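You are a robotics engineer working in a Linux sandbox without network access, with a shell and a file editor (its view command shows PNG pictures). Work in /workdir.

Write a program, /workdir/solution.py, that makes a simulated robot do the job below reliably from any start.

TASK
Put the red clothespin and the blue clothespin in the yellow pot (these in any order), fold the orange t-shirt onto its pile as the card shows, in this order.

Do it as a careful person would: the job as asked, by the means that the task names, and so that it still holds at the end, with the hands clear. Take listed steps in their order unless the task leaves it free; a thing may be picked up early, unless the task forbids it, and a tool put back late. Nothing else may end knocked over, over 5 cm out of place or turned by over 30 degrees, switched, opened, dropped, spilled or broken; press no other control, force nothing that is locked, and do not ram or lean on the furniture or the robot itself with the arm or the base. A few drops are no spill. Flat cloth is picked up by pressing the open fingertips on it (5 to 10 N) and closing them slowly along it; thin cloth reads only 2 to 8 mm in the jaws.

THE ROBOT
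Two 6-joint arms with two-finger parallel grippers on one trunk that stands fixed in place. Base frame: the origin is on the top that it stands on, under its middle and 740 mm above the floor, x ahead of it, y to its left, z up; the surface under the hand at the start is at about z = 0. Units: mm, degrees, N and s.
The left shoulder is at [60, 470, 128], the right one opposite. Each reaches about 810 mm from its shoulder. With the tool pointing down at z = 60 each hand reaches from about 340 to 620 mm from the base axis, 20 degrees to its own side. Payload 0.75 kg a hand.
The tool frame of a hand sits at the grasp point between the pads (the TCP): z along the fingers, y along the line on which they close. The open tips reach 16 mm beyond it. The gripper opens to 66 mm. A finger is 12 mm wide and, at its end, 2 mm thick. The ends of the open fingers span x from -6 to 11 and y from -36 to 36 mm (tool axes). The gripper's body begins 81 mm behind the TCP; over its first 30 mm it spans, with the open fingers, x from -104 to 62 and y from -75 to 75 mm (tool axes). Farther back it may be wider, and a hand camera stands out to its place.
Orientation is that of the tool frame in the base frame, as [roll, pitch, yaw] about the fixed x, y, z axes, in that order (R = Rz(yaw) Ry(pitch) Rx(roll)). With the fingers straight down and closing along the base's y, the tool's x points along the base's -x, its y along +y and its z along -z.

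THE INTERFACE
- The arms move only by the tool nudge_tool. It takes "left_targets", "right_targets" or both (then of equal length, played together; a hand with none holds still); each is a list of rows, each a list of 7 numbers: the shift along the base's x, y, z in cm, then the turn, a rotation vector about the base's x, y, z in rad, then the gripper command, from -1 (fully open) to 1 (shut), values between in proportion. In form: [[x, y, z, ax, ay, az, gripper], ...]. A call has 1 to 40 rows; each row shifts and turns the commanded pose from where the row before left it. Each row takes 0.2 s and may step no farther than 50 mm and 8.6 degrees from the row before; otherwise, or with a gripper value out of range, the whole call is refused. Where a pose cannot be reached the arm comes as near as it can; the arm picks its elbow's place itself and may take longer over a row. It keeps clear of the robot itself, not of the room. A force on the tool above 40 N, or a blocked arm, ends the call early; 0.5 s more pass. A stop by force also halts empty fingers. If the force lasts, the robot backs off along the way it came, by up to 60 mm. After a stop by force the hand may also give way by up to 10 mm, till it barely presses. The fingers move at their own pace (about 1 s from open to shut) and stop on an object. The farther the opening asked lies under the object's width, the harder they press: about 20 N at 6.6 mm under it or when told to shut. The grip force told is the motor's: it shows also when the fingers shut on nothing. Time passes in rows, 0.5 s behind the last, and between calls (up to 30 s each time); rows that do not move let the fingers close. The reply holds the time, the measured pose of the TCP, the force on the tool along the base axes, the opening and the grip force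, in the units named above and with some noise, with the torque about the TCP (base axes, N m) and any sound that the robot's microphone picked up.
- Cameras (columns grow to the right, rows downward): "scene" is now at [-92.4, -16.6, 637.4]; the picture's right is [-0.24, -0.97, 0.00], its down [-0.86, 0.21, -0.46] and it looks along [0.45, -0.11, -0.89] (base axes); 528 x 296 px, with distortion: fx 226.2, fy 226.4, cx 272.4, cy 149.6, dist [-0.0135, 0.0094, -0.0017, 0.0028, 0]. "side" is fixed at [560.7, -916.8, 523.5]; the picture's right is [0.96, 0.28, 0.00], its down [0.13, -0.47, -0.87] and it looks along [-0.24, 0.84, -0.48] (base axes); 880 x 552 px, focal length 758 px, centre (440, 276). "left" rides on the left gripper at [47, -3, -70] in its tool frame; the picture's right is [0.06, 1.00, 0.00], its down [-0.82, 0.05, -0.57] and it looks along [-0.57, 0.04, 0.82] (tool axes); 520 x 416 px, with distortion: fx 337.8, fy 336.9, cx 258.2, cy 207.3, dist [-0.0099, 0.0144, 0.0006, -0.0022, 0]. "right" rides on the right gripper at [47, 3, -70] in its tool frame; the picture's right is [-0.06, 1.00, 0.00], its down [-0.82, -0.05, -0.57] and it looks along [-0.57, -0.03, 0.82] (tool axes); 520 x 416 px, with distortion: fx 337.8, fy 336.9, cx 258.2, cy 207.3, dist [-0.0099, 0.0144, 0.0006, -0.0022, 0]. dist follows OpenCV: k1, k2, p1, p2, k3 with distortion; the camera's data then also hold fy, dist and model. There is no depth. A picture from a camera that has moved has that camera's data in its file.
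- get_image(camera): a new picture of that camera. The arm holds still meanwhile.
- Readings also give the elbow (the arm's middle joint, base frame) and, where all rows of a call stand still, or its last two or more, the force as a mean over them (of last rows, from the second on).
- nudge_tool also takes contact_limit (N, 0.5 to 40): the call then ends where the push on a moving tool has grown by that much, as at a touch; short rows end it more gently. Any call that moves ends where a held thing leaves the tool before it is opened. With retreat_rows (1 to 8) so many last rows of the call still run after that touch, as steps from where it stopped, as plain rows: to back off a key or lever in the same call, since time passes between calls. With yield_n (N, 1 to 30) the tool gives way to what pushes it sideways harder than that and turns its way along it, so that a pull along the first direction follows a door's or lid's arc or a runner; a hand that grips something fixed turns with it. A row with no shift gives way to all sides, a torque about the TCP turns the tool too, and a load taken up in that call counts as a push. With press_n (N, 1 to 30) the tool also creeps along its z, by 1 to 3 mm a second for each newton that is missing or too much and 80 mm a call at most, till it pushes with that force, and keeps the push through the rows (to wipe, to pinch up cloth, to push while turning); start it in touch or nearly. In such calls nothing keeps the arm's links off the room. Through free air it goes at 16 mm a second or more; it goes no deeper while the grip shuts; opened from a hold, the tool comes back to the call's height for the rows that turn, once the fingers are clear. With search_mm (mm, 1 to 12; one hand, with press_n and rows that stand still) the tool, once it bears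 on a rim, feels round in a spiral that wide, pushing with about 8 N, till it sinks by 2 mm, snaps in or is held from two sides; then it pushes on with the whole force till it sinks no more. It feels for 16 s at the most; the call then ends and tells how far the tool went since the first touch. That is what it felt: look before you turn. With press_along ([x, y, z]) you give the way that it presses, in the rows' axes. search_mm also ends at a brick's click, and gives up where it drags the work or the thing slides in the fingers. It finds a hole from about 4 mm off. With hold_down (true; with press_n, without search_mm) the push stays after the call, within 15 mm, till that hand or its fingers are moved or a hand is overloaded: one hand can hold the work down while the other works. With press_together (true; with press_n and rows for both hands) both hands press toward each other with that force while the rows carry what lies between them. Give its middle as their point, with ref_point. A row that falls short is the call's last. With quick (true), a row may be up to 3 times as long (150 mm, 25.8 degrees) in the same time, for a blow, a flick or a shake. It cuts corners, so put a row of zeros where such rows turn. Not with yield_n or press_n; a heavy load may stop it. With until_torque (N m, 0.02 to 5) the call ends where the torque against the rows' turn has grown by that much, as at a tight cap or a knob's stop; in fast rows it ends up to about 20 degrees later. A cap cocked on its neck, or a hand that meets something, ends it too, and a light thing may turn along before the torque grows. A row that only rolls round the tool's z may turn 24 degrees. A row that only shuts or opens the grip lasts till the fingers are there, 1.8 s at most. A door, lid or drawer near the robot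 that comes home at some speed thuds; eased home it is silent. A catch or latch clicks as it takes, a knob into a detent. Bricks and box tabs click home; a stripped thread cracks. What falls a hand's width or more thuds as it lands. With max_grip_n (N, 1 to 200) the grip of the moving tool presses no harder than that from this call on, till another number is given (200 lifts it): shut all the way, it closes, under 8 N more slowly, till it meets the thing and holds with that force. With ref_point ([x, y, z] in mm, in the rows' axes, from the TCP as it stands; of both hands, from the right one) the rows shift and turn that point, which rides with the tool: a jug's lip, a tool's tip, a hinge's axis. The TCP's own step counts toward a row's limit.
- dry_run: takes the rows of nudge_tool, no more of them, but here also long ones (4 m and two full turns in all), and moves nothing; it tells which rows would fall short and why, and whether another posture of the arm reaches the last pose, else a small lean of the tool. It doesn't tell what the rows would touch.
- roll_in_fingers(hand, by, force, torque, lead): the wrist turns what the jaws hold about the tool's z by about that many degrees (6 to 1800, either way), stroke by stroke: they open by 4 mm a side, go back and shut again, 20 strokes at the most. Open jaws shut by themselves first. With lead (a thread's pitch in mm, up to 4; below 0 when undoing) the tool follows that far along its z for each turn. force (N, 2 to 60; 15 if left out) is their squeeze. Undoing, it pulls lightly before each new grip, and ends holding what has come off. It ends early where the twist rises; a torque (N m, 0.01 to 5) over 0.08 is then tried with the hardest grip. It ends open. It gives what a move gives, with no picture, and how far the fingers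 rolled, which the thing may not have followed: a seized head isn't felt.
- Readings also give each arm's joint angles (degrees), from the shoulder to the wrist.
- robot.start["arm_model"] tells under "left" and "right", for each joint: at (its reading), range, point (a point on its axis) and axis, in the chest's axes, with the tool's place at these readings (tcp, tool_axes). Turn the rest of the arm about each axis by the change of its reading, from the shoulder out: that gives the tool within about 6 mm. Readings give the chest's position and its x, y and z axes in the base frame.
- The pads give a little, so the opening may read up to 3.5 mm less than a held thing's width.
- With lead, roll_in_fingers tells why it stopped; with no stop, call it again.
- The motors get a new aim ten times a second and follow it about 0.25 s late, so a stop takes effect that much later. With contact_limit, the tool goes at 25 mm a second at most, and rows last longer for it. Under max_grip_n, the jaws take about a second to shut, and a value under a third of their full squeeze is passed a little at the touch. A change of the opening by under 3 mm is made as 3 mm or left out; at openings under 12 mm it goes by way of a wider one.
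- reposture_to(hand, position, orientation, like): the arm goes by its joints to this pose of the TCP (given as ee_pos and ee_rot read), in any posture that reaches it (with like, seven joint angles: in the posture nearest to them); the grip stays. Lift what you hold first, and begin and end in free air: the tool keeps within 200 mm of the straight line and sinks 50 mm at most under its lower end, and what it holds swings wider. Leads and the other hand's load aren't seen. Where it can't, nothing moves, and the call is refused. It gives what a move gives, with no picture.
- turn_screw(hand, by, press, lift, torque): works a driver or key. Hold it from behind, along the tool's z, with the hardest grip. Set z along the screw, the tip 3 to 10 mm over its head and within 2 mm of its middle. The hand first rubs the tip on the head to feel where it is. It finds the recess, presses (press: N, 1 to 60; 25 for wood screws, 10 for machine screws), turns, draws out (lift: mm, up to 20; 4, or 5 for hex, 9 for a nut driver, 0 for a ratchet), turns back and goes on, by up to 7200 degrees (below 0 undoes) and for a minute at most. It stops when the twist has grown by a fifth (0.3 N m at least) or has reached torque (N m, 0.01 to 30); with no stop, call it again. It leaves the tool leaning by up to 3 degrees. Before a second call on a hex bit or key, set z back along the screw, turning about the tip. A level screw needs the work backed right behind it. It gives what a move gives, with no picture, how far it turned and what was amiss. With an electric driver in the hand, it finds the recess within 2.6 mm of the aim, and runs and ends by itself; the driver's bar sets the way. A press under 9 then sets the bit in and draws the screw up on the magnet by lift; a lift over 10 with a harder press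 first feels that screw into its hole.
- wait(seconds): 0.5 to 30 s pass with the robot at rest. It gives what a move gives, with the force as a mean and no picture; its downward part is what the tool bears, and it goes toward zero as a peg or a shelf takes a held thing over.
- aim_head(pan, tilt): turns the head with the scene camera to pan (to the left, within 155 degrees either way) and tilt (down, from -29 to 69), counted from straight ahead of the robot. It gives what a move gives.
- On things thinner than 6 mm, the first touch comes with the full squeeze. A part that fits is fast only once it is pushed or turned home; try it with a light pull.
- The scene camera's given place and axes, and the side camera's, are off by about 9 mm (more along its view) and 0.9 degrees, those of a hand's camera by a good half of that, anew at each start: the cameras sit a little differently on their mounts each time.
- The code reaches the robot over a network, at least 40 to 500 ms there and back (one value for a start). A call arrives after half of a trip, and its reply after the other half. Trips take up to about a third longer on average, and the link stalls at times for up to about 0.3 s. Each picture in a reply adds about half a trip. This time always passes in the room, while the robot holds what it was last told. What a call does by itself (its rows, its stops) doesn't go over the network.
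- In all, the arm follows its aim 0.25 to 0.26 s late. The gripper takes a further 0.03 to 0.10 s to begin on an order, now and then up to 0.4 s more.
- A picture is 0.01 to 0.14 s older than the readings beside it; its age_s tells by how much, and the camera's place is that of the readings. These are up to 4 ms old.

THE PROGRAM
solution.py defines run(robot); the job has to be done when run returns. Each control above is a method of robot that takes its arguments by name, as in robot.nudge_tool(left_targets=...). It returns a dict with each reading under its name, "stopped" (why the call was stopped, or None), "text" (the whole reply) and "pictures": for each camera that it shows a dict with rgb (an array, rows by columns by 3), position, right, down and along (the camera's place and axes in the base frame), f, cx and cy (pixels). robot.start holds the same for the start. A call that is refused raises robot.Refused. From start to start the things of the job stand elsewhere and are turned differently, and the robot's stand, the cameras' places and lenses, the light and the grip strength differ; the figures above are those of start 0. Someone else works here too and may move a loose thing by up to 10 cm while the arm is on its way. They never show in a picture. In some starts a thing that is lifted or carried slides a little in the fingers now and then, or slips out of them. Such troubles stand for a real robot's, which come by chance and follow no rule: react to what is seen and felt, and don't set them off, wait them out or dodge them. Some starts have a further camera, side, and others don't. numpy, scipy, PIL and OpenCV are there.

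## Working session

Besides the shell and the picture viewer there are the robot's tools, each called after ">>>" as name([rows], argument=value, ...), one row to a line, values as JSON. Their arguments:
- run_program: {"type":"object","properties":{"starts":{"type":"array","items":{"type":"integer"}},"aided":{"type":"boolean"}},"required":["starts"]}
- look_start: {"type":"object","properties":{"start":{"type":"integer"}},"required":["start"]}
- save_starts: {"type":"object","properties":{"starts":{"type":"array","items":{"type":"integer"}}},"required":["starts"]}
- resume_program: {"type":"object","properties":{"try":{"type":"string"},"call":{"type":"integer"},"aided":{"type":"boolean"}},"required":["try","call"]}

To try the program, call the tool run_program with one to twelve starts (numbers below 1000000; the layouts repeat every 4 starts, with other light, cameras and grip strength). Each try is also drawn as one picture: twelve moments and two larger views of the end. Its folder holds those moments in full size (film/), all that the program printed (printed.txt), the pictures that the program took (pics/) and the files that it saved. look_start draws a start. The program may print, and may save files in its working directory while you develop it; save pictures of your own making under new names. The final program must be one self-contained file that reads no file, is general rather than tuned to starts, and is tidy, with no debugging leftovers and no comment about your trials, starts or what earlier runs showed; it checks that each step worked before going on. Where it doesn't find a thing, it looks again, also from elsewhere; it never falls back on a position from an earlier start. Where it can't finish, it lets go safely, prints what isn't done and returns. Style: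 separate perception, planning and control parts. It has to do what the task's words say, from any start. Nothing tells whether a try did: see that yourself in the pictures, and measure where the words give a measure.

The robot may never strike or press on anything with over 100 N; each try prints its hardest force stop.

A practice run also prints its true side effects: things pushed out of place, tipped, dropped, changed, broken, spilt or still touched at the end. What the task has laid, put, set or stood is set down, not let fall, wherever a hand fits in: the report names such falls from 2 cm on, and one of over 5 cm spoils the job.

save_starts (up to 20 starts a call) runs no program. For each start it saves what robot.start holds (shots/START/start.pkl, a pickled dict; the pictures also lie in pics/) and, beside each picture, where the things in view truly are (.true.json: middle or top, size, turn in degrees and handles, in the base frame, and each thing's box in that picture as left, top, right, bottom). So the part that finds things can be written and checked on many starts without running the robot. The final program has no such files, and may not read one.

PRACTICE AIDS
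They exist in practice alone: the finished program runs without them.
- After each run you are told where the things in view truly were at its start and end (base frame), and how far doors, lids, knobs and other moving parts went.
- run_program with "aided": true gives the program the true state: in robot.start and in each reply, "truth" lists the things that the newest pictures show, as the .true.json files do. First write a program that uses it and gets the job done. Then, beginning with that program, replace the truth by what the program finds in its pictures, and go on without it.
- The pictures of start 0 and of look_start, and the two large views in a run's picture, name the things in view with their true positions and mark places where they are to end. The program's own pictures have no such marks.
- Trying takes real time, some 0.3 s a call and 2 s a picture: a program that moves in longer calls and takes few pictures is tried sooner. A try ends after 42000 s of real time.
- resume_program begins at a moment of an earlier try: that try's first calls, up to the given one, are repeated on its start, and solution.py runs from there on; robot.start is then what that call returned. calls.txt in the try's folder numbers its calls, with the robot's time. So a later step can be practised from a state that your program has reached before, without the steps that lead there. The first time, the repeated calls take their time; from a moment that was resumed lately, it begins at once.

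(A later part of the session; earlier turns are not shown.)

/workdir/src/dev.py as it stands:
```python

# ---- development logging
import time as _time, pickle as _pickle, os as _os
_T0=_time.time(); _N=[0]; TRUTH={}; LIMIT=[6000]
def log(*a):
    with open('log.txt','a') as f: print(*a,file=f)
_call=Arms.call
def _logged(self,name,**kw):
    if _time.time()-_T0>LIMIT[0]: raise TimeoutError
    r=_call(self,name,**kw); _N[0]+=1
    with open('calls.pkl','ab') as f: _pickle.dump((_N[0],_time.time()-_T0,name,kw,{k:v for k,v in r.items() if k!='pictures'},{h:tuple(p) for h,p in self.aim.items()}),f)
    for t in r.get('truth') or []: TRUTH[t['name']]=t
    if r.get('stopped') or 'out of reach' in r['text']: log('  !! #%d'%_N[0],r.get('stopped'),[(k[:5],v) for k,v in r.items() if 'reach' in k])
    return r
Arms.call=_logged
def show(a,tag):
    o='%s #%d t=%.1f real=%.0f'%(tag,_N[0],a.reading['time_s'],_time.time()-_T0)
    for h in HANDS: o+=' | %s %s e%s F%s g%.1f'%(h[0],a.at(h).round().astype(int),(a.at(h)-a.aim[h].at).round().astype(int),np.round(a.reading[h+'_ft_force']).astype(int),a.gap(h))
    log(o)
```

```bash
cd /workdir && cat p/1geometry.py p/2perception.py
```

```text
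"""Puts the two clothespins in the pot, then folds the orange t-shirt onto its pile.

The shirt is unfolded by hanging it from its tips, laid out face down between pot and pile, and
folded as on the card. Only one hand reaches the pile, so the pile is slid to where both hands can
lay the folded shirt on it, and slid back afterwards. Units: mm, degrees and N, in the base frame.
"""
import math
from collections import namedtuple

import cv2
import numpy as np
from scipy.optimize import least_squares
from scipy.spatial import cKDTree
from scipy.spatial.transform import Rotation


class Trouble(Exception):
    """A step that did not work."""


# ================================================================ geometry

UP = np.array([0., 0., 1.])
AHEAD, LEFT = np.eye(2)


def norm(vector):
    return float(np.linalg.norm(vector))


def unit(vector):
    return np.asarray(vector, float) / max(norm(vector), 1e-9)


def heading(vector):
    return math.degrees(math.atan2(vector[1], vector[0]))


def compass(degrees):
    return np.array([math.cos(math.radians(degrees)), math.sin(math.radians(degrees))])


def turned(vector):
    """A level direction, turned a quarter to the left."""
    return np.array([-vector[1], vector[0]])


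def wrap(degrees, period=360.):
    return (degrees + period / 2) % period - period / 2


def point(xy, z):
    return np.array([xy[0], xy[1], z], float)


def spun(vector):
    """The matrix of a rotation vector."""
    return cv2.Rodrigues(np.asarray(vector, float))[0]


def twist_between(first, second):
    return Rotation.from_matrix(second @ first.T).as_rotvec()


class Frame(namedtuple('Frame', 'origin up scale', defaults=(1.,))):
    """A shirt's own axes on the top: v runs along up from the hem's middle, u to the left of it."""

    @property
    def across(self):
        return turned(self.up)

    def way(self, *uv):
        return np.reshape(uv, (-1, 2)).squeeze() @ np.array([self.across, self.up])

    def place(self, *uv):
        return self.origin + self.scale * self.way(*uv)

    def local(self, points):
        return (points - self.origin) @ np.array([self.across, self.up]).T / self.scale


class Line(namedtuple('Line', 'at normal')):
    def depth(self, points):
        return (points - self.at) @ self.normal

    def mirrored(self, points):
        return points - 2 * np.multiply.outer(self.depth(points), self.normal)

    def mirrored_ways(self, ways):
        return self.mirrored(self.at + ways) - self.at


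class Box(namedtuple('Box', 'middle axis length width')):
    def corners(self):
        return np.array([self.middle + along * self.axis * self.length / 2 + across * turned(self.axis) * self.width / 2
                         for along, across in ((1, 1), (1, -1), (-1, -1), (-1, 1))])

    def beyond(self, points):
        """How far points lie outside the box; below zero inside it."""
        local = np.abs((points - self.middle) @ np.array([self.axis, turned(self.axis)]).T)
        return (local - [self.length / 2, self.width / 2]).max(-1)

    def facing(self, way):
        """The same box, described by the axis nearest to a direction."""
        if abs(self.axis @ way) < abs(turned(self.axis) @ way):
            return Box(self.middle, turned(self.axis), self.width, self.length).facing(way)
        return self._replace(axis=self.axis * math.copysign(1, self.axis @ way))


# ================================================================ perception

CELL = 2.
GRID = np.array([-80., -660.]) + CELL * np.stack(np.mgrid[:350, :660], -1)
COLOURS = {'orange': (11, 35, .36), 'yellow': (37, 68, .4), 'red': (-20, 10, .36),
           'blue': (195, 245, .28), 'green': (80, 175, .09)}    # hue from, hue to, least saturation
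PIN_HEIGHT, POT_HEIGHT, PILE_HEIGHT = 17., 40., 42.
RIM_WIDTH = 8.

# Half of the spread shirt's outline as (u, v): each part with the corner at which it ends.
HALF_OUTLINE = (('hem', (156, 0)), ('side', (157, 247)), ('armpit', (194, 238)), ('cuff', (248, 315)),
                ('sleeve', (146, 382)), ('shoulder', (52, 425)), ('neck', (0, 416)))
TELLING = {'hem': .6, 'side': .6, 'armpit': 2., 'cuff': 1.6, 'sleeve': 1.2, 'shoulder': 1., 'neck': 1.4}
SHIRT_LENGTH = 425.
CHEST_PRINT = (0., 308.)


class View:
    """One picture with its camera's geometry."""

    def __init__(self, picture, shift=(0., 0., 0.), twist=np.eye(3)):
        self.rgb = np.asarray(picture['rgb'])
        self.eye = np.asarray(picture['position'], float) + shift
        self.axes = twist @ np.column_stack([picture[name] for name in ('right', 'down', 'along')])
        self.lens = np.array([[picture['f'], 0, picture['cx']],
                              [0, picture.get('fy', picture['f']), picture['cy']], [0, 0, 1.]])
        self.dist = np.asarray(picture.get('dist', np.zeros(5)), float)

    def pixels(self, points):
        local = (np.asarray(points, float) - self.eye) @ self.axes
        x, y = np.moveaxis(np.clip(local[..., :2] / np.maximum(local[..., 2:], 1e-3), -2.5, 2.5), -1, 0)
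        k1, k2, p1, p2, k3 = self.dist
        r2 = x * x + y * y
        radial = 1 + r2 * (k1 + r2 * (k2 + r2 * k3))
        bent = np.stack([x * radial + 2 * p1 * x * y + p2 * (r2 + 2 * x * x),
                         y * radial + p1 * (r2 + 2 * y * y) + 2 * p2 * x * y], -1)
        return bent * np.diag(self.lens)[:2] + self.lens[:2, 2]

    def sample(self, image, points):
        return cv2.remap(image, self.pixels(points).astype(np.float32), None, cv2.INTER_LINEAR)

    def table_white(self):
        """The colour of the bare top, by which a picture's cast is taken out."""
        colours = self.sample(self.rgb, np.insert(GRID[70:240:2, 80:-80:2], 2, 0, -1)).reshape(-1, 3).astype(float)
        pale = colours[(np.ptp(colours, axis=1) < .3 * colours.max(1)) & (colours.min(1) > 60)]
        if len(pale) < 50:
            return np.full(3, 200.)
        return np.median(pale[pale.sum(1) >= np.median(pale.sum(1))], 0)


class Sheet:
    """A picture redrawn on a plane, true to scale for things in that plane."""

    def __init__(self, view, white, points):
        rgb = view.sample((view.rgb / white).astype(np.float32), points)
        hue, self.saturation, self.value = cv2.split(cv2.cvtColor(rgb, cv2.COLOR_RGB2HSV))
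        self.hue = wrap(hue - 120) + 120

    def mask(self, colour, strength=1.):
        first, last, least = COLOURS[colour]
        return (self.hue > first) & (self.hue < last) & (self.saturation > least * strength) & (self.value > .12)


def grown(mask, by):
    size = 2 * int(round(abs(by) / CELL)) + 1
    change = cv2.dilate if by > 0 else cv2.erode
    return change(mask.astype(np.uint8), cv2.getStructuringElement(cv2.MORPH_ELLIPSE, (size, size))) > 0


def patches(mask):
    """The largest connected parts of a mask, largest first."""
    count, labels, stats, _ = cv2.connectedComponentsWithStats(mask.astype(np.uint8))
    return [labels == 1 + index for index in np.argsort(-stats[1:count, cv2.CC_STAT_AREA])[:6]]


def area(mask):
    return mask.sum() * CELL ** 2


def solid(mask, least):
    """The largest patch of a mask without specks and holes, or None if it is under an area."""
    for patch in patches(grown(grown(grown(mask, -2), 4), -2))[:1]:
        rim = cv2.findContours(patch.astype(np.uint8), cv2.RETR_EXTERNAL, cv2.CHAIN_APPROX_SIMPLE)[0]
        whole = cv2.fillPoly(np.zeros(patch.shape, np.uint8), rim, 1) > 0
        if area(whole) > least:
            return whole
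    return None


def drawn(polygon):
    cells = np.round((polygon - GRID[0, 0]) / CELL).astype(np.int32)[:, ::-1]
    return cv2.fillPoly(np.zeros(GRID.shape[:2], np.uint8), [cells], 1) > 0


def hull(mask):
    """The convex shape around a mask's largest patch and the patches near it."""
    points = GRID[grown(grown(mask, -2), 2)]
    near = points[np.linalg.norm(points - GRID[patches(mask)[0]].mean(0), axis=1) < 120]
    return drawn(cv2.convexHull(near.astype(np.float32))[:, 0])


def rim_of(mask):
    """The points of a patch's outline with their outward directions."""
    rim = max(cv2.findContours(mask.astype(np.uint8), cv2.RETR_EXTERNAL, cv2.CHAIN_APPROX_NONE)[0], key=len)
    columns, rows = rim[::2, 0].T
    slope = np.stack(np.gradient(cv2.GaussianBlur(mask.astype(np.float32), (0, 0), 2.)), -1)[rows, columns]
    normals = -slope / np.maximum(np.linalg.norm(slope, axis=1, keepdims=True), 1e-6)
    return GRID[rows, columns] + normals * CELL / 2, normals


def box_of(mask):
    """The box along a patch's straight sides; round corners and small bumps do not count."""
    points, normals = rim_of(mask)
    angles = np.degrees(np.arctan2(normals[:, 1], normals[:, 0]))
    angle = max(range(90), key=lambda tried: np.sum(np.abs(wrap(angles - tried, 90)) < 10))
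    for _ in range(3):
        ways = np.array([compass(angle + quarter) for quarter in (0, 90, 180, 270)])
        sides = [points[normals @ way > .9] if np.sum(normals @ way > .9) > 3 else points for way in ways]
        reach = [np.percentile(side @ way, 60) for side, way in zip(sides, ways)]
        moments = np.zeros(2)
        for side, way, far in zip(sides, ways, reach):
            near = side[np.abs(side @ way - far) < 7]
            if len(near) > 3:
                along, out = (near - near.mean(0)) @ turned(way), (near - near.mean(0)) @ way
                moments += along @ along, -along @ out
        angle += heading(moments)
    middle = ways[0] * (reach[0] - reach[2]) / 2 + ways[1] * (reach[1] - reach[3]) / 2
    return Box(middle, ways[0], reach[0] + reach[2], reach[1] + reach[3])


def shirt_model(step=6.):
    """Points along the spread shirt's outline, their outward directions, their parts, and the polygon."""
    points, normals, parts = [], [], []
    corners = np.array([(0, 0)] + [corner for _, corner in HALF_OUTLINE], float)
    for side in (1, -1):
        for (part, _), start, end in zip(HALF_OUTLINE, corners, corners[1:]):
            count = round(norm(end - start) / step)
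            points += [(start + (end - start) * (index + .5) / count) * (side, 1) for index in range(count)]
            normals += [-turned(unit(end - start)) * (side, 1)] * count
            parts += [(part, side)] * count
    return np.array(points), np.array(normals), parts, np.vstack([corners, corners[-2:0:-1] * (-1, 1)])


MODEL_POINTS, MODEL_NORMALS, MODEL_PARTS, MODEL_POLYGON = shirt_model()
MODEL_WEIGHTS = np.array([TELLING[part] for part, _ in MODEL_PARTS])


def likely_frames(points, normals, crease, count=16, cell=10., size=140):
    """Lets each pair of like-facing points of picture and model vote for where the shirt lies."""
    corner = points.mean(0) - cell * size / 2
    middle = np.array([0., SHIRT_LENGTH / 2])
    middles = corner + cell * (np.stack(np.mgrid[:size, :size], -1) + .5)
    found = []
    for angle in range(0, 360, 4):
        frame = Frame(np.zeros(2), compass(angle))
        seen, modelled = np.nonzero(normals @ frame.way(MODEL_NORMALS).T > .96)
        cells = ((points[seen] - frame.way(MODEL_POINTS - middle)[modelled] - corner) / cell).astype(int)
        votes = np.bincount(np.clip(cells, 0, size - 1) @ (size, 1), MODEL_WEIGHTS[modelled], size * size)
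        votes = cv2.GaussianBlur(votes.reshape(size, size), (3, 3), .7)
        votes[crease.depth(middles) < (90 if abs(frame.up @ crease.normal) < .24 else -15)] = 0
        for _ in range(2):
            row, column = np.unravel_index(votes.argmax(), votes.shape)
            found.append((votes[row, column], frame._replace(origin=middles[row, column] - frame.way(middle))))
            votes[max(row - 4, 0):row + 5, max(column - 4, 0):column + 5] = 0
    frames = []
    for _, frame in sorted(found, key=lambda entry: -entry[0]):
        if not any(frame.up @ kept.up > .985 and norm(frame.place(middle) - kept.place(middle)) < 40 for kept in frames):
            frames.append(frame)
        if len(frames) == count:
            break
    return frames


def straight_edge(points, normals, outward):
    """The line along the longest straight piece of an outline that faces about outward."""
    facing = points[normals @ outward > .8]
    if len(facing) < 8:
        raise Trouble('no straight edge is seen')

    def along(angle):
        depths = facing @ compass(angle)
        near = np.abs(depths - depths[:, None]) < 4
        return facing[near[near.sum(1).argmax()]]

    piece = max((along(heading(outward) + change) for change in range(-20, 21, 2)), key=len)
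    normal = np.linalg.eigh(np.cov(piece.T))[1][:, 0]
    return Line(piece.mean(0), normal * math.copysign(1, -normal @ outward))


class Outline:
    """Points with their outward directions, onto which a frame's marks can be drawn."""

    def __init__(self, points, normals):
        self.points = points
        self.tree = cKDTree(np.hstack([points, normals * 16]))

    def snapped(self, start, marks, mark_normals, reaches, stiffness):
        """The best frame near a first guess, and by how much each mark misses. Stiffness: of turn and scale."""
        frame = start
        for reach in reaches:
            placed, ways = frame.place(marks), frame.way(mark_normals)
            misses, nearest = self.tree.query(np.hstack([placed, ways * 16]))
            weights = np.maximum(1 - (misses / reach) ** 2, 0)[:, None]
            middle = placed.mean(0)
            levers = (placed - middle) / 200
            effects = weights * np.column_stack([ways, np.sum(levers * ways[:, ::-1] * (1, -1), 1), np.sum(levers * ways, 1)])
            offsets = np.sum((self.points[nearest] - placed) * ways * weights, 1)
            strayed = 200 * np.array([start.across @ frame.up, frame.scale - start.scale])
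            *shift, turn, growth = np.linalg.solve(effects.T @ effects + np.diag([.3, .3, *stiffness]),
                                                   effects.T @ offsets - (0, 0, *(strayed * stiffness)))
            frame = Frame(np.zeros(2), unit(frame.up + frame.across * turn / 200), frame.scale + growth / 200)
            frame = frame._replace(origin=middle + shift - frame.place(marks.mean(0)))
        return frame, misses


class Fit(namedtuple('Fit', 'frame crease score found')):
    """The shirt as a flat model whose part before the crease is folded over; found marks its outline's points."""

    def place(self, u, v):
        at = self.frame.place(u, v)
        return at if self.crease.depth(at) > 0 else self.crease.mirrored(at)

    def way(self, u, v, way):
        way = self.frame.way(way)
        return way if self.crease.depth(self.frame.place(u, v)) > 0 else self.crease.mirrored_ways(way)

    def seen(self, part, side, near=None):
        """The share of a part of the outline that was found; of all of it, or of what is near a point (u, v)."""
        chosen = np.array([name == (part, side) for name in MODEL_PARTS])
        if near is not None:
            chosen &= np.linalg.norm(MODEL_POINTS - near, axis=1) < 90
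        return self.found[chosen].mean()

    def overlap(self, u, v):
        """How deep a point lies within the part on the crease's other side; below zero clear of it."""
        twin = self.frame.local(self.crease.mirrored(self.frame.place(u, v)))
        return cv2.pointPolygonTest(MODEL_POLYGON.astype(np.float32), tuple(twin.tolist()), True)


def fit_shirt(mask):
    """Lays the model on a patch, as a shirt comes to lie that is drawn toward the robot by two points."""
    points, normals = rim_of(mask)
    crease = straight_edge(points, normals, -AHEAD)
    free = (crease.depth(points) > 14) | (normals @ crease.normal > -.7)
    points = np.vstack([points[free], crease.mirrored(points[free])])
    normals = np.vstack([normals[free], crease.mirrored_ways(normals[free])])
    outline, beyond, wide = Outline(points, normals), crease.depth(GRID) > 0, grown(mask, 10)

    def refined(guess):
        frame, misses = outline.snapped(guess, MODEL_POINTS, MODEL_NORMALS, (22, 18, 15, 13, 11, 10, 10, 10), (.1, 4))
        polygon = frame.place(MODEL_POLYGON)
        covered = drawn(polygon) | drawn(crease.mirrored(polygon))
        amiss = area(mask & beyond & ~grown(covered, 10)) / 30 + area(covered & beyond & ~wide) / 60
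        return Fit(frame, crease, 6 * MODEL_WEIGHTS @ np.maximum(1 - (misses / 14) ** 2, 0) - amiss, misses < 14)

    return max(map(refined, likely_frames(points, normals, crease)), key=lambda fit: fit.score)


class Landmarks:
    """The near fold and the collar of a shirt, which the later folds leave as they are."""

    def __init__(self, mask, frame):
        points, normals = rim_of(mask)
        u, v = frame.local(points).T
        kept = (u < -40) & (v > 30) | (u < 70) & (v > 385)
        self.marks = frame.local(points[kept])
        self.normals = normals[kept] @ np.array([frame.across, frame.up]).T

    def track(self, mask, frame, from_v=0.):
        """Where the frame has been dragged to, by the marks beyond some v."""
        kept = self.marks[:, 1] > from_v
        return Outline(*rim_of(mask)).snapped(frame, self.marks[kept], self.normals[kept],
                                              (40, 32, 25, 18, 14, 11, 9, 9), (.5, 1e3))[0]


def tip_of(mask, merit):
    """The point of a patch's outline with most merit, and the direction from there into the cloth."""
    points, _ = rim_of(mask)
    tip = points[np.argmax(merit(points))]
    cloth = GRID[mask]
    return tip, unit(cloth[np.linalg.norm(cloth - tip, axis=1) < 45].mean(0) - tip)


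def edges_at(mask, frame, u=None, v=None):
    """The least and greatest u that a patch covers at some v, or the other way round."""
    us, vs = frame.local(GRID[mask]).T
    line = vs[np.abs(us - u) < 5] if v is None else us[np.abs(vs - v) < 5]
    if not len(line):
        raise Trouble('the t-shirt is no longer where it was laid')
    return line.min(), line.max()


class Scene:
    """What one picture shows on the top."""

    def __init__(self, view, edge=None):
        self.view = view
        self.white = view.table_white()
        self.plans = {}
        self.edge = edge or self.front_edge()
        self.top = (GRID[..., 0] > -10) & (GRID[..., 0] < self.edge + 25) & (np.abs(GRID[..., 1]) < 610)

    def plan(self, z):
        if z not in self.plans:
            self.plans[z] = Sheet(self.view, self.white, np.insert(GRID, 2, z, -1))
        return self.plans[z]

    def footprint(self, colour, *heights):
        """What has a colour at all these heights; so the sides of a thick thing do not widen it."""
        return np.all([self.top] + [self.plan(z).mask(colour) for z in heights], 0)

    def front_edge(self):
        """How far ahead the top ends."""
        bare = (self.plan(0).saturation < .09) & (self.plan(0).value > .6)
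        share = bare[:, np.abs(GRID[0, :, 1]) < 280].mean(1)
        rows = np.flatnonzero(GRID[:, 0, 0] > 380)[:-5]
        drops = [share[row - 5:row].mean() - share[row:row + 5].mean() for row in rows]
        return float(GRID[rows[np.argmax(drops)], 0, 0])

    def pot(self):
        masks = [self.footprint('yellow', z) for z in (4, POT_HEIGHT - 2)]
        if any(solid(mask, 1500) is None for mask in masks):
            return None
        mask = solid(hull(masks[0]) & hull(masks[1]), 4000)
        return None if mask is None else box_of(mask)

    def way_into_pot(self, colour, held, pin, pot):
        """In a hand's picture, the level way from the held pin's middle to the pot's; None if one is not seen.

        Both are cut off by the picture's near edge, so they are measured from their far ends."""
        axes, middles = np.array([pot.axis, turned(pot.axis)]), []
        for shade, z, box, within in (('yellow', POT_HEIGHT, pot, 125), (colour, held[2] + PIN_HEIGHT - 2, pin, 60)):
            near = np.linalg.norm(GRID - held[:2], axis=-1) < within
            along, across = axes @ GRID[self.footprint(shade, z) & near].T
            if len(along) < 20 or shade == 'yellow' and abs(np.ptp(across) - pot.width) > 25:
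                return None
            middles.append((np.sort(along)[-3] - box.length / 2, np.percentile(across, (.5, 99.5)).mean()))
        return np.subtract(*middles) @ axes

    def in_pot(self, colour):
        """In a picture from above, whether a pin lies in the pot and clear of its rim. Glare may pale it there."""
        pot = self.pot()
        if pot is None:
            return False
        beyond = pot.beyond(GRID)
        found = self.plan(POT_HEIGHT - 2).mask(colour, np.where(beyond < -RIM_WIDTH, .5, 1.)) & (beyond < 20)
        return area(found) > 250 and np.percentile(beyond[found], 99) < -RIM_WIDTH

    def pile(self):
        mask = solid(self.footprint('green', PILE_HEIGHT - 14, PILE_HEIGHT - 4), 20000)
        return None if mask is None else box_of(mask).facing(AHEAD)

    def stack(self, near):
        """The pile with the folded shirt on it."""
        cloth = [np.any([self.plan(z).mask(colour) for colour in ('blue', 'green', 'orange')], 0)
                 for z in (4, PILE_HEIGHT + 12)]
        mask = solid(cloth[0] & cloth[1] & (near.beyond(GRID) < 80), 20000)
        return None if mask is None else box_of(mask).facing(near.axis)

    def pin(self, colour, z=PIN_HEIGHT / 2, within=True):
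        mask = self.footprint(colour, z) & within
        for other in ('orange', 'green'):
            large = solid(self.footprint(other, z), 9000)
            if large is not None:
                mask &= ~grown(large, 12 if other == 'orange' else 24)
        for patch in patches(grown(mask, 4)):
            if 350 < area(patch & mask) < 3200:
                points = GRID[patch & mask]
                axis = np.linalg.eigh(np.cov(points.T))[1][:, 1]
                along, across = ((points - points.mean(0)) @ way for way in (axis, turned(axis)))
                if 45 < np.ptp(along) < 110 and np.ptp(across) < 42:
                    middle = points.mean(0) + axis * (along.min() + along.max()) / 2
                    return Box(middle, axis, np.ptp(along), np.ptp(across))
        return None

    def shirt(self, *heights):
        return solid(self.footprint('orange', *heights), 6000)

    def shows_print(self, frame):
        chest = np.linalg.norm(GRID - frame.place(CHEST_PRINT), axis=-1) < 32
        return area(chest & ~self.plan(4).mask('orange')) > 400

    def wrinkles(self, frame):
        """How dark, in percent, the darkest streaks on the shirt's back are."""
        u, v = np.moveaxis(frame.local(GRID), -1, 0)
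        cloth = grown(self.plan(4).mask('orange'), -6).astype(np.float32)
        light = np.log(self.plan(4).value + .02) * cloth
        fine, coarse = (cv2.GaussianBlur(light, (0, 0), size) / (cv2.GaussianBlur(cloth, (0, 0), size) + 1e-4)
                        for size in (2., 9.))
        back = (cloth > 0) & (u > -95) & (u < 130) & (v > 40) & (v < 350)
        return 100 * np.percentile((coarse - fine)[back], 99) if back.any() else 100.

    def hanging_length(self, held):
        """How far the shirt hangs down from a point."""
        way = unit(held[:2] - self.view.eye[:2])
        drop, aside = np.mgrid[0:held[2]:CELL, -170:170:CELL]
        points = held - drop[..., None] * UP + aside[..., None] * point(turned(way), 0)
        mask = solid(Sheet(self.view, self.white, points).mask('orange'), 1000)
        return 0. if mask is None else float(drop[mask].max())


def find_fingertips(view, at, turn):
    """The pixel of the shut fingers' point, which is darker than its shadow on the top; None if unclear."""
    tip, root = view.pixels([at, at - 36 * turn[:, 2]])
    way = unit(tip - root)
    scale = norm(at - view.eye) / view.lens[0, 0]
    along, across = np.mgrid[-70:60, -60:61] / scale
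    pixels = (tip + along[..., None] * way + across[..., None] * turned(way)).astype(np.float32)
    light = cv2.remap((view.rgb / view.table_white()).max(2).astype(np.float32), pixels, None, cv2.INTER_CUBIC)
    dark = light < np.percentile(light[10:50, 35:-35], 20) + .11
    labels = cv2.connectedComponents(dark.astype(np.uint8))[1]
    finger = labels == np.bincount(labels[10:50][dark[10:50]]).argmax()
    last = np.flatnonzero(finger.any(1))[-1]
    if 25 < last < 125 and finger[last - 8].sum() <= 22 and finger[last - 20].sum() <= 36:
        return pixels[last, int(round(np.nonzero(finger[last - 4:last + 1])[1].mean()))]
    return None


def fit_camera(picture, tips, pixels):
    """The shift and turn of a camera that put the fingertips where they were seen."""
    def camera(change):
        return change[:3], spun(change[3:] / 1000)

    def misses(change):
        seen = (View(picture, *camera(change)).pixels(tips) - pixels).ravel()
        return np.r_[seen / np.sqrt(1 + np.abs(seen) / 2) / 1.2, change[:3] / 8, change[3:] / 14]

    return camera(least_squares(misses, np.zeros(6), x_scale=10).x)
```

```bash
cd /workdir && cat p/dev.py; cat dv.py; cat lg.py; cat onp.py; cat sdz.py; ls; ls runs | tail -15; ls runs/024_start50
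```

```text
# ---- development logging
import time as _time, pickle as _pickle, functools as _ft
_T0=_time.time(); _N=[0]; TRUTH={}; LIMIT=[5400]; LOCAL=[False]; _A=[None]
class Stop(Exception): pass
def fmt(x):
    if isinstance(x,np.ndarray): return 'mask%d'%area(x) if x.dtype==bool else str(np.round(x).astype(int).tolist()).replace(' ','')
    if isinstance(x,Fit): return 'fit %d o%s up%d s%.3f'%(x.score,fmt(x.frame.origin),heading(x.frame.up),x.frame.scale)
    if isinstance(x,Box): return 'box(%s %d %dx%d)'%(fmt(x.middle),heading(x.axis),x.length,x.width)
    if isinstance(x,Grasp): return 'G(%s y%d g%d)'%(fmt(x.at),x.yaw,x.gap)
    if isinstance(x,dict): return '{'+' '.join('%s:%s'%(k[0],fmt(v)) for k,v in x.items())+'}'
    if isinstance(x,(tuple,list)): return '('+' '.join(map(fmt,x))+')'
    if isinstance(x,(float,np.floating)): return '%.0f'%x
    return str(x)[:40]
def log(*a):
    with open('log.txt','a') as f: print('#%d t%.0f r%d'%(_N[0],_A[0].reading['time_s'],(_time.time()-_T0)/60),*[x if isinstance(x,str) else fmt(x) for x in a],file=f)
_call=Arms.call
def _logged(self,name,**kw):
    _A[0]=self; LOCAL[0]='setbox' in vars(type(self.robot))
    if _time.time()-_T0>LIMIT[0]: raise Stop
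    r=_call(self,name,**kw); _N[0]+=1
    with open('calls.pkl','ab') as f: _pickle.dump((_N[0],_time.time()-_T0,name,kw,{k:v for k,v in r.items() if k!='pictures'},{h:tuple(p) for h,p in self.aim.items()}),f)
    for t in r.get('truth') or []: TRUTH[t['name']]=t
    if r.get('stopped') or 'out of reach' in r['text']: log('  !!',str(r.get('stopped')),str([(k[:5],v) for k,v in r.items() if 'reach' in k]),hands())
    return r
Arms.call=_logged
def hands():
    a=_A[0]; return ' | '.join('%s %s e%s L%d g%.1f'%(h[0],fmt(a.at(h)),fmt(a.at(h)-a.aim[h].at+1e-9),math.degrees(math.acos(min(1,-a.turn(h)[2,2]))),a.gap(h)) for h in HANDS if norm(a.at(h)-parked(h).at)>40)
def snap(*cams):
    a=_A[0]
    if LOCAL[0]: return
    for c in cams:
        if c!='side' or 'side' in a.robot.start['pictures']: a.picture(c)
def truth():
    t=TRUTH.get('orange t-shirt')
    return '' if not t else 'T%s open %.2f top %d'%(fmt(np.array(t['own_corners']+[t['neck']])[:,:2]),t['lies_open'],t['top_z'])
def watch(owner,name,after=None,before=None):
    old=getattr(owner,name) if owner else globals()[name]
    def new(*a,**k):
        if before: before(*a,**k)
        r=old(*a,**k)
        if after: after(r,*a,**k)
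        return r
    setattr(owner,name,new) if owner else globals().__setitem__(name,new)
watch(None,'fit_shirt',lambda r,m:log(r,m,truth()))
watch(Scene,'wrinkles',lambda r,*a:log('wrinkles %.1f'%r))
watch(None,'diagonal_drape',lambda r,l,*a:a and log('span',a,r.span,truth()))
watch(Landmarks,'track',lambda r,l,m,f,*a:log('track',r.origin,'%.1f'%heading(r.up),'neck',r.place(0,416),truth()))
watch(Scene,'way_into_pot',lambda r,s,c,h,p,q:log('way',r,s.pot(),h,[np.array(TRUTH[n]['centre']) for n in ('pot',c+' clothespin') if n in TRUTH]))
watch(Arms,'carry',lambda r,a,w,**k:snap('side') if len(w)>1 else 0)
watch(None,'lies_flat',lambda r,f,m:log('flat',r,[f.frame.local(p.at[:2]) for p in m.values()],'%.1f %.1f %.1f %.1f'%(f.seen('hem',1,(156,0)),f.seen('side',1),f.seen('sleeve',1),f.seen('shoulder',1))))
watch(Scene,'shows_print',lambda r,*a:log('print',r))
watch(None,'fit_camera',lambda r,p,t,q:log('camera',r[0],len(t),'res %.1f'%np.abs(View(p,*r).pixels(t)-q).mean()))
watch(Scene,'hanging_length',lambda r,*a:log('hang',r,hands(),truth()))
watch(Arms,'try_pinch',lambda r,a,g,n:(log('pinched',r,hands()),snap(*g)),lambda a,g,n:log('pinch',g))
watch(Arms,'push',lambda r,a,*p:log('push',p[0],p[1][0][0],heading(p[1][0][1]),p[1][-1][0],heading(p[1][-1][1])))
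watch(Arms,'let_go',None,lambda a,h,*r:log('let go',hands()))
watch(Job,'fold',lambda r,*a:snap('side'))
watch(Job,'track_pile',lambda r,j:log('pile',j.pile,[np.array(TRUTH[n]['centre'][:2]+[TRUTH[n]['yaw']-90]) for n in TRUTH if 'folded' in n]))
watch(None,'strip_misses',lambda r,m,f:log('strip',np.array(list(r.values()))[:,[0,4,7,10,14]],f.origin,heading(f.up),truth()))
watch(None,'packet_faults',lambda r,m,f,p:log('packet',r,[edges_at(m,f,u=u)[0] for u in (-62,0,62)],truth()))
watch(Job,'pick_pin',lambda r,j,h,c,p,z:log('pin',c,p,r,hands()))
watch(Scene,'in_pot',lambda r,s,c:log('in pot',c,r,[np.array(TRUTH[n]['centre']) for n in ('pot',c+' clothespin') if n in TRUTH]))
watch(Job,'recover',None,lambda j:(log('RECOVER',hands()),LIMIT.__setitem__(0,min(LIMIT[0],7200))))
watch(None,'lay_faults',lambda r,m,p:(log('on pile',r,box_of(m).facing(p.axis),p,truth()),snap('side')))
watch(Job,'slide_pile',lambda r,j,g:snap('side'))
def extend(t): LIMIT[0]=max(LIMIT[0],t)
watch(Job,'lay_by_side',None,lambda *a:extend(6600))
watch(Job,'fold',None,lambda *a:extend(8400))
watch(Job,'lay_on_pile',None,lambda *a:extend(9000))
def print(*a,_p=print,**k):
    if 'file' in k: return _p(*a,**k)
    log('>>',*a)
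_put=Job.put_pin
Job.put_pin=lambda j,*a: None if LOCAL[0] else _put(j,*a)
_run=run
def run(robot):
    try: _run(robot)
    except Stop: log('TIME')
import sys,re; sys.path.insert(0,'/workdir')
from rd import *
exec(''.join(open(f'/workdir/p/{n}.py').read() for n in ('1geometry','2perception','3planning')))
def camera_of(d):
    if os.path.exists(d+'/cam.pkl'): return pickle.load(open(d+'/cam.pkl','rb'))
    C={c[0]:c for c in calls(d)}; n1=int([l for l in open(d+'/log.txt') if ' camera ' in l][0].split()[0][1:])
    sc=[(n,s) for n,s in picmap(d).items() if n<=n1]; tips=[];px=[]
    for n,s in sc[1:]:
        r=[c for k,c in sorted(C.items()) if k<=n and 'left_ee_pos' in c[4]][-1][4]; v=View(pic(s))
        for h in HANDS:
            R=Rotation.from_euler('xyz',r[h+'_ee_rot'],degrees=True).as_matrix(); at=np.array(r[h+'_ee_pos'])+16*R[:,2]
            if r[h+'_finger_gap']<25 and at[2]<130:
                p=find_fingertips(v,at,R)
                if p is not None: tips.append(at); px.append(p)
    cam=fit_camera(pic(sc[0][1]),np.array(tips),np.array(px)); pickle.dump(cam,open(d+'/cam.pkl','wb')); return cam
_M={}
def picmap(d):
    if d not in _M:
        g=[c[0] for c in calls(d) if c[2]=='get_image']; f=[s for s in sorted(glob.glob(d+'/pics/*.png'),key=lambda s:int(os.path.basename(s).split('_')[0])) if not os.path.basename(s).startswith('000')]
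        _M[d]=dict(zip(g,f[len(f)-len(g):]))
    return _M[d]
def scene(d,n,edge=None): return Scene(View(pic(picmap(d)[n]),*camera_of(d)),edge)
X0,X1,Y0,Y1=540,-10,310,-310
def top(s,z=4,k=2.):
    G=np.stack(np.mgrid[X0:X1:-k,Y0:Y1:-k],-1).astype(float); im=s.view.sample(s.view.rgb,np.insert(G,2,z,-1))
    return np.ascontiguousarray(np.clip(im/s.white*215,0,255).astype(np.uint8))
def px(p,k=2.): return np.round((np.array([X0,Y0])-np.asarray(p)[...,:2])/k)[...,::-1].astype('i4')
def fitlines(d):
    for l in open(d+'/log.txt'):
        w=l.split()
        if w[3]=='fit':
            m=re.search(r'T(\S+)',l); yield int(w[0][1:]),(np.array(eval(m[1])) if m else None),l
def marks(im,T,k=2.):
    if T is not None:
        for p,t in zip(T,'HHSSN'): cv2.putText(im,t,tuple(map(int,px(p,k)+(-4,4))),0,.4,(0,0,0),1)
def choose(m,F,s):
    g=side_grasps(m,F,s.edge)
    if g: return 'side',g
    if area(m)<HEAP_AREA: return 'heap',{}
    g=corner_grasp(m,F,s.edge)
    if g: return 'corner',dict([g])
    return 'stray',dict([stray_grasp(m,s.edge)])
import sys,re,glob
run=sys.argv[1]
for d in sorted(glob.glob(f'runs/{run}_start*'),key=lambda s:int(s.split('start')[1])):
    if sys.argv[2:] and d.split('start')[1] not in sys.argv[2:]: continue
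    o=[]
    for l in open(d+'/log.txt'):
        w=l.split(); n=w[0][1:]; t=' '.join(w[3:])
        if t.startswith('camera'): o.append('cam'+w[-3]+'/'+w[-1])
        elif t.startswith('fit'): o.append('#%s F%s'%(n,w[4]))
        elif t.startswith('hang'): o.append('H'+w[5]+w[4])
        elif t.startswith('pinch {'): o.append('P'+''.join(re.findall(r'([lr]):G',t)))
        elif t.startswith('pinched False'): o.append('MISS')
        elif t.startswith(('flat','print')): o.append(w[3]+w[4][0])
        elif t.startswith('wrinkles'): o.append('w'+w[4])
        elif t.startswith(('>>','!!')): o.append('['+t.replace('>> trouble: ','')[:50]+']')
        elif t.startswith('TIME'): o.append('TIME'+w[1]+w[2])
        elif t.startswith('strip'): o.append('S')
        elif t.startswith('push'): o.append('push')
        elif t.startswith(('misfit','on pile')): o.append('#'+n+' '+t.split(' T[')[0])
    print(d.split('_')[1],' '.join(o))
# onp.py RUN starts: result on the pile, redrawn in the pile's frame (truth), at the dock and at the end
from dv import *
run=sys.argv[1]; ims=[];lab=[]; k=float(os.environ.get('K',.8))
for d in sorted(glob.glob(f'runs/{run}_start*'),key=lambda s:int(s.split('start')[1])):
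    st=d.split('start')[1]
    if sys.argv[2:] and st not in sys.argv[2:]: continue
    on=[int(l.split()[0][1:]) for l in open(d+'/log.txt') if ' on pile ' in l]
    C=calls(d)
    for n in on:
        T={}
        for c in C:
            if c[0]<=n:
                for t in c[4].get('truth') or []: T[t['name']]=t
        s=scene(d,n); g=T['folded green t-shirt']; o=T['orange t-shirt']; ax=compass(g['yaw']-90); mid=np.array(g['centre'][:2]); B=np.array([ax,turned(ax)])
        a,b=np.mgrid[170:-170:-k,140:-140:-k]; P=mid+a[...,None]*ax+b[...,None]*turned(ax)
        im=np.ascontiguousarray(np.clip(s.view.sample(s.view.rgb,np.insert(P,2,60,-1))/s.white*215,0,255).astype(np.uint8))
        q=lambda p:tuple(map(int,((140-p[1])/k,(170-p[0])/k)))
        cv2.rectangle(im,q((110,89)),q((-110,-89)),(0,0,0),1)
        loc=lambda p:(np.array(p)[...,:2]-mid)@B.T
        for p in loc(o['corners']): cv2.circle(im,q(p),4,(0,0,255),1)
        for p,t in zip(loc(o['own_corners']+[o['neck']]),'HHSSN'): cv2.putText(im,t,q(p+(-4,4)),0,.45,(0,0,0),1)
        print(st,n,'mid',loc(o['centre']).round(),'corners',loc(o['corners']).round().astype(int).tolist(),'top',o['top_z'],'z',o['centre'][2])
        ims.append(im); lab.append(f'{st}#{n}')
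tile(ims,int(os.environ.get('COLS',5)),'tmp/a.png',lab)
# sdz.py RUN st#a-b..: side pictures, cropped about a base-frame point (env AT, R)
from dv import *
run=sys.argv[1]; ims=[];lab=[]; AT=np.array(eval(os.environ.get('AT','(260,-20,20)')),float); R=float(os.environ.get('R',230)); W=int(os.environ.get('W',620)); AS=float(os.environ.get('AS',.55))
for a in sys.argv[2:]:
    st,r=a.split('#'); n0,n1=map(int,(r+'-'+r).split('-')[:2]); d=f'runs/{run}_start{st}'
    for n,f in picmap(d).items():
        if n0<=n<=n1 and 'side' in f:
            v=View(pic(f)); c=v.pixels(AT); s=W/(2*R*v.lens[0,0]/norm(AT-v.eye)); H=int(W*AS)
            ims.append(cv2.warpAffine(v.rgb,np.array([[s,0,W/2-s*c[0]],[0,s,H/2-s*c[1]]]),(W,H),flags=cv2.INTER_CUBIC)); lab.append(f'{st}#{n}')
tile(ims,int(os.environ.get('COLS',3)),'tmp/a.png',lab)
__pycache__
cal.py
dv.py
ed.py
exp
fits.py
l2.sh
lab.py
lg.py
loc
loc.py
mk.sh
mkp.sh
mont.py
old
onp.py
p
pics
pin.py
py
rd.py
runs
sds.py
sdz.py
seq.py
sheet.py
shots
shw.py
sim
solution.py
src
start0
ten.py
tmp
023_start41
023_start42
023_start43
024_start44
024_start45
024_start46
024_start47
024_start48
024_start49
024_start50
024_start51
024_start52
024_start53
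024_start54
024_start55
calls.pkl
calls.txt
cam.pkl
film
film.png
log.txt
pics
printed.txt
solution.py
```

```bash
cd /workdir && for s in 50 54 46; do echo == $s; grep -n -A40 ' packet ' runs/024_start$s/log.txt | cut -c1-260 | sed 's/T\[\[.*//' | head -48; done
```

```text
== 50
67:#203 t300 r90 packet (7 9 10) (230 222 223) 
68-#206 t300 r90 pile box([371,420] -6 208x172) ([369,414,-8] [359,417,-11])
69-#211 t314 r91 push left [381,510] -97 [336,219] -108
70-#212 t314 r91 pile box([308,136] -14 208x172) ([306,131,-15] [296,133,-16])
71-#214 t314 r91 track [249,199] -89.3 neck [255,-220] 
72-#214 t314 r91 pinch {l:G([314,-35] y0 g54) r:G([190,-45] y0 g54)}
73-#218 t324 r95 pinched True l [314,-38,11] e[0,0,0] L27 g6.2 | r [190,-44,4] e[0,0,0] L26 g1.8
74-#222 t333 r101 let go l [419,171,61] e[-4,0,-9] L45 g5.6 | r [383,55,63] e[-10,4,-7] L53 g1.2
75-#225 t338 r104 on pile (40 36 11) box([302,137] -22 223x211) box([314,134] -14 208x172) 
76-#226 t338 r104 >> trouble: the t-shirt does not lie neatly on the p
77-#226 t338 r104 RECOVER 
78-#229 t340 r104 pile box([314,134] -14 208x172) ([306,131,-15] [297,133,-16])
79-#232 t346 r105   !! stopped in row 5 (right hand): the force on the tool passed its limit at 40 N (the readings are from after the stop); the commanded pose is now the measured one [] r [295,34,11] e[15,29,-5] L31 g65.6
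80-#232 t346 r105 >> trouble: stopped in row 5 (right hand): the force
81-#235 t349 r105 pile box([314,134] -14 208x172) ([307,134,-14] [297,137,-14])
82-#238 t355 r105   !! stopped in row 3 (right hand): the force on the tool passed its limit at 40 N (the readings are from after the stop); the commanded pose is now the measured one [] r [287,17,11] e[9,11,12] L32 g65.6
83-#238 t355 r105 >> trouble: stopped in row 3 (right hand): the force
84-#241 t358 r106 pile box([314,134] -14 208x172) ([307,134,-14] [297,137,-14])
85-#244 t364 r106   !! stopped in row 3 (right hand): the force on the tool passed its limit at 40 N (the readings are from after the stop); the commanded pose is now the measured one [] r [289,16,11] e[10,10,9] L32 g65.6
86-#244 t364 r106 >> trouble: stopped in row 3 (right hand): the force
87-#245 t364 r106 fit -84 o[252,462] up-84 s0.990 mask53112 
88-#246 t368 r106 pinch {l:G([288,110] y-57 g66)}
89-#255 t386 r115 pinched True l [286,107,46] e[0,0,0] L0 g4.4 | r [288,14,11] e[0,-2,0] L32 g65.8
90-#258 t390 r117 hang 360 l [376,-66,520] e[6,-1,-20] L83 g2.8 | r [288,14,11] e[0,-2,0] L32 g65.8 
91-#259 t393 r118   !! None [('left ', 'row 11 (row 11: the arm would meet the other arm; short by 11.0 mm and 2.0 degrees)')] l [201,-62,158] e[-169,3,-382] L7 g2.8 | r [288,13,11] e[0,-2,0] L32 g65.8
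92-#259 t393 r118 >> trouble: a pose was out of reach
93-#259 t393 r118 RECOVER l [201,-62,158] e[0,0,0] L7 g2.8 | r [288,13,11] e[0,-2,0] L32 g65.8
94-#261 t395 r119   !! None [('right', 'row 1 (row 1: the arm would meet the other arm; short by 42.0 mm and 0.0 degrees)')] l [204,-62,157] e[2,0,-1] L7 g2.8 | r [288,14,11] e[0,-2,0] L32 g65.8
95-#261 t395 r119 >> trouble: a pose was out of reach
96-#262 t395 r120 TIME
== 54
67:#203 t302 r89 packet (9 9 13) (232 224 223) 
68-#206 t302 r89 pile box([371,418] -6 207x171) ([369,414,-8] [359,417,-11])
69-#211 t316 r90 push left [381,507] -97 [336,223] -110
70-#212 t316 r90 pile box([305,143] -15 207x171) ([302,140,-18] [293,139,-18])
71-#214 t316 r90 track [262,206] -90.3 neck [259,-214] 
72-#214 t316 r90 pinch {l:G([323,-29] y0 g54) r:G([198,-39] y0 g54)}
73-#218 t326 r93 pinched True l [323,-31,8] e[0,0,0] L26 g3.9 | r [198,-38,8] e[0,0,0] L27 g4.8
74-#222 t335 r101 let go l [414,173,60] e[-7,-2,-10] L45 g2.8 | r [370,64,70] e[-17,8,0] L52 g4.8
75-#225 t341 r103 on pile (24 22 7) box([296,145] -19 210x195) box([311,142] -15 207x171) 
76-#227 t341 r103 pile box([311,142] -15 207x171) ([306,139,-17] [296,139,-17])
77-#230 t347 r103   !! stopped in row 3 (right hand): the force on the tool passed its limit at 40 N (the readings are from after the stop); the commanded pose is now the measured one [] r [277,22,10] e[2,8,-2] L30 g65.8
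78-#230 t347 r103 >> trouble: stopped in row 3 (right hand): the force
79-#230 t347 r103 RECOVER r [277,22,10] e[0,0,0] L30 g65.8
80-#233 t351 r103 pile box([311,142] -15 207x171) ([306,139,-17] [296,139,-17])
81-#236 t357 r104   !! stopped in row 3 (right hand): the force on the tool passed its limit at 40 N (the readings are from after the stop); the commanded pose is now the measured one [] r [278,19,11] e[5,5,11] L32 g66.0
82-#236 t357 r104 >> trouble: stopped in row 3 (right hand): the force
83-#239 t360 r104 pile box([311,142] -15 207x171) ([306,139,-17] [296,139,-17])
84-#242 t366 r104   !! stopped in row 4 (right hand): the force on the tool passed its limit at 40 N (the readings are from after the stop); the commanded pose is now the measured one [] r [281,29,11] e[9,15,11] L32 g65.8
85-#242 t366 r104 >> trouble: stopped in row 4 (right hand): the force
86-#245 t370 r104 pile box([311,142] -15 207x171) ([306,139,-17] [296,139,-17])
87-#248 t376 r105   !! stopped in row 3 (right hand): the force on the tool passed its limit at 40 N (the readings are from after the stop); the commanded pose is now the measured one [] r [277,21,11] e[5,11,10] L32 g66.0
88-#248 t376 r105 >> trouble: stopped in row 3 (right hand): the force
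89-#249 t376 r105 pile box([311,142] -15 207x171) ([306,139,-17] [296,139,-17])
90-#252 t380 r105   !! stopped in row 3 (right hand): the force on the tool passed its limit at 40 N (the readings are from after the stop); the commanded pose is now the measured one [] r [276,21,11] e[1,9,8] L32 g66.0
91-#252 t380 r105 >> trouble: stopped in row 3 (right hand): the force
92-#252 t380 r105 RECOVER r [276,21,11] e[0,0,0] L32 g66.0
93-#255 t384 r105 pile box([311,142] -15 207x171) ([306,139,-17] [296,139,-17])
94-#258 t389 r106   !! stopped in row 3 (right hand): the force on the tool passed its limit at 40 N (the readings are from after the stop); the commanded pose is now the measured one [] r [281,23,11] e[9,10,10] L32 g66.0
95-#258 t389 r106 >> trouble: stopped in row 3 (right hand): the force
96-#261 t393 r106 pile box([311,142] -15 207x171) ([306,139,-17] [296,139,-17])
97-#264 t399 r106   !! stopped in row 3 (right hand): the force on the tool passed its limit at 40 N (the readings are from after the stop); the commanded pose is now the measured one [] r [277,22,11] e[3,8,7] L32 g66.0
98-#264 t399 r106 >> trouble: stopped in row 3 (right hand): the force
99-#267 t402 r106 pile box([311,142] -15 207x171) ([306,139,-17] [296,139,-17])
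100-#270 t408 r107   !! stopped in row 3 (right hand): the force on the tool passed its limit at 40 N (the readings are from after the stop); the commanded pose is now the measured one [] r [279,21,11] e[6,7,10] L32 g66.0
101-#270 t408 r107 >> trouble: stopped in row 3 (right hand): the force
102-#270 t408 r107 >> Not done: the pile is not back in its place
== 46
70:#220 t349 r113 packet (5 6 8) (224 220 219) 
71-#223 t349 r113 pile box([370,421] -7 210x173) ([369,414,-8] [359,417,-11])
72-#228 t364 r114 push left [382,510] -97 [339,236] -107
73-#229 t364 r114 pile box([309,152] -13 210x173) ([308,149,-15] [297,151,-16])
74-#231 t364 r114 track [236,205] -85.3 neck [270,-210] 
75-#231 t364 r114 pinch {l:G([316,-19] y4 g54) r:G([193,-35] y4 g54)}
76-#235 t374 r116 pinched True l [314,-22,8] e[0,0,0] L26 g3.1 | r [194,-32,10] e[0,0,0] L27 g3.5
77-#239 t382 r120 let go l [418,185,62] e[-6,-2,-8] L45 g2.3 | r [379,73,68] e[-15,6,-2] L57 g3.5
78-#242 t388 r121 on pile (33 30 9) box([299,161] -18 217x206) box([315,151] -13 210x173) 
79-#243 t388 r121 >> trouble: the t-shirt does not lie neatly on the p
80-#243 t388 r121 RECOVER 
81-#243 t388 r121 TIME
```

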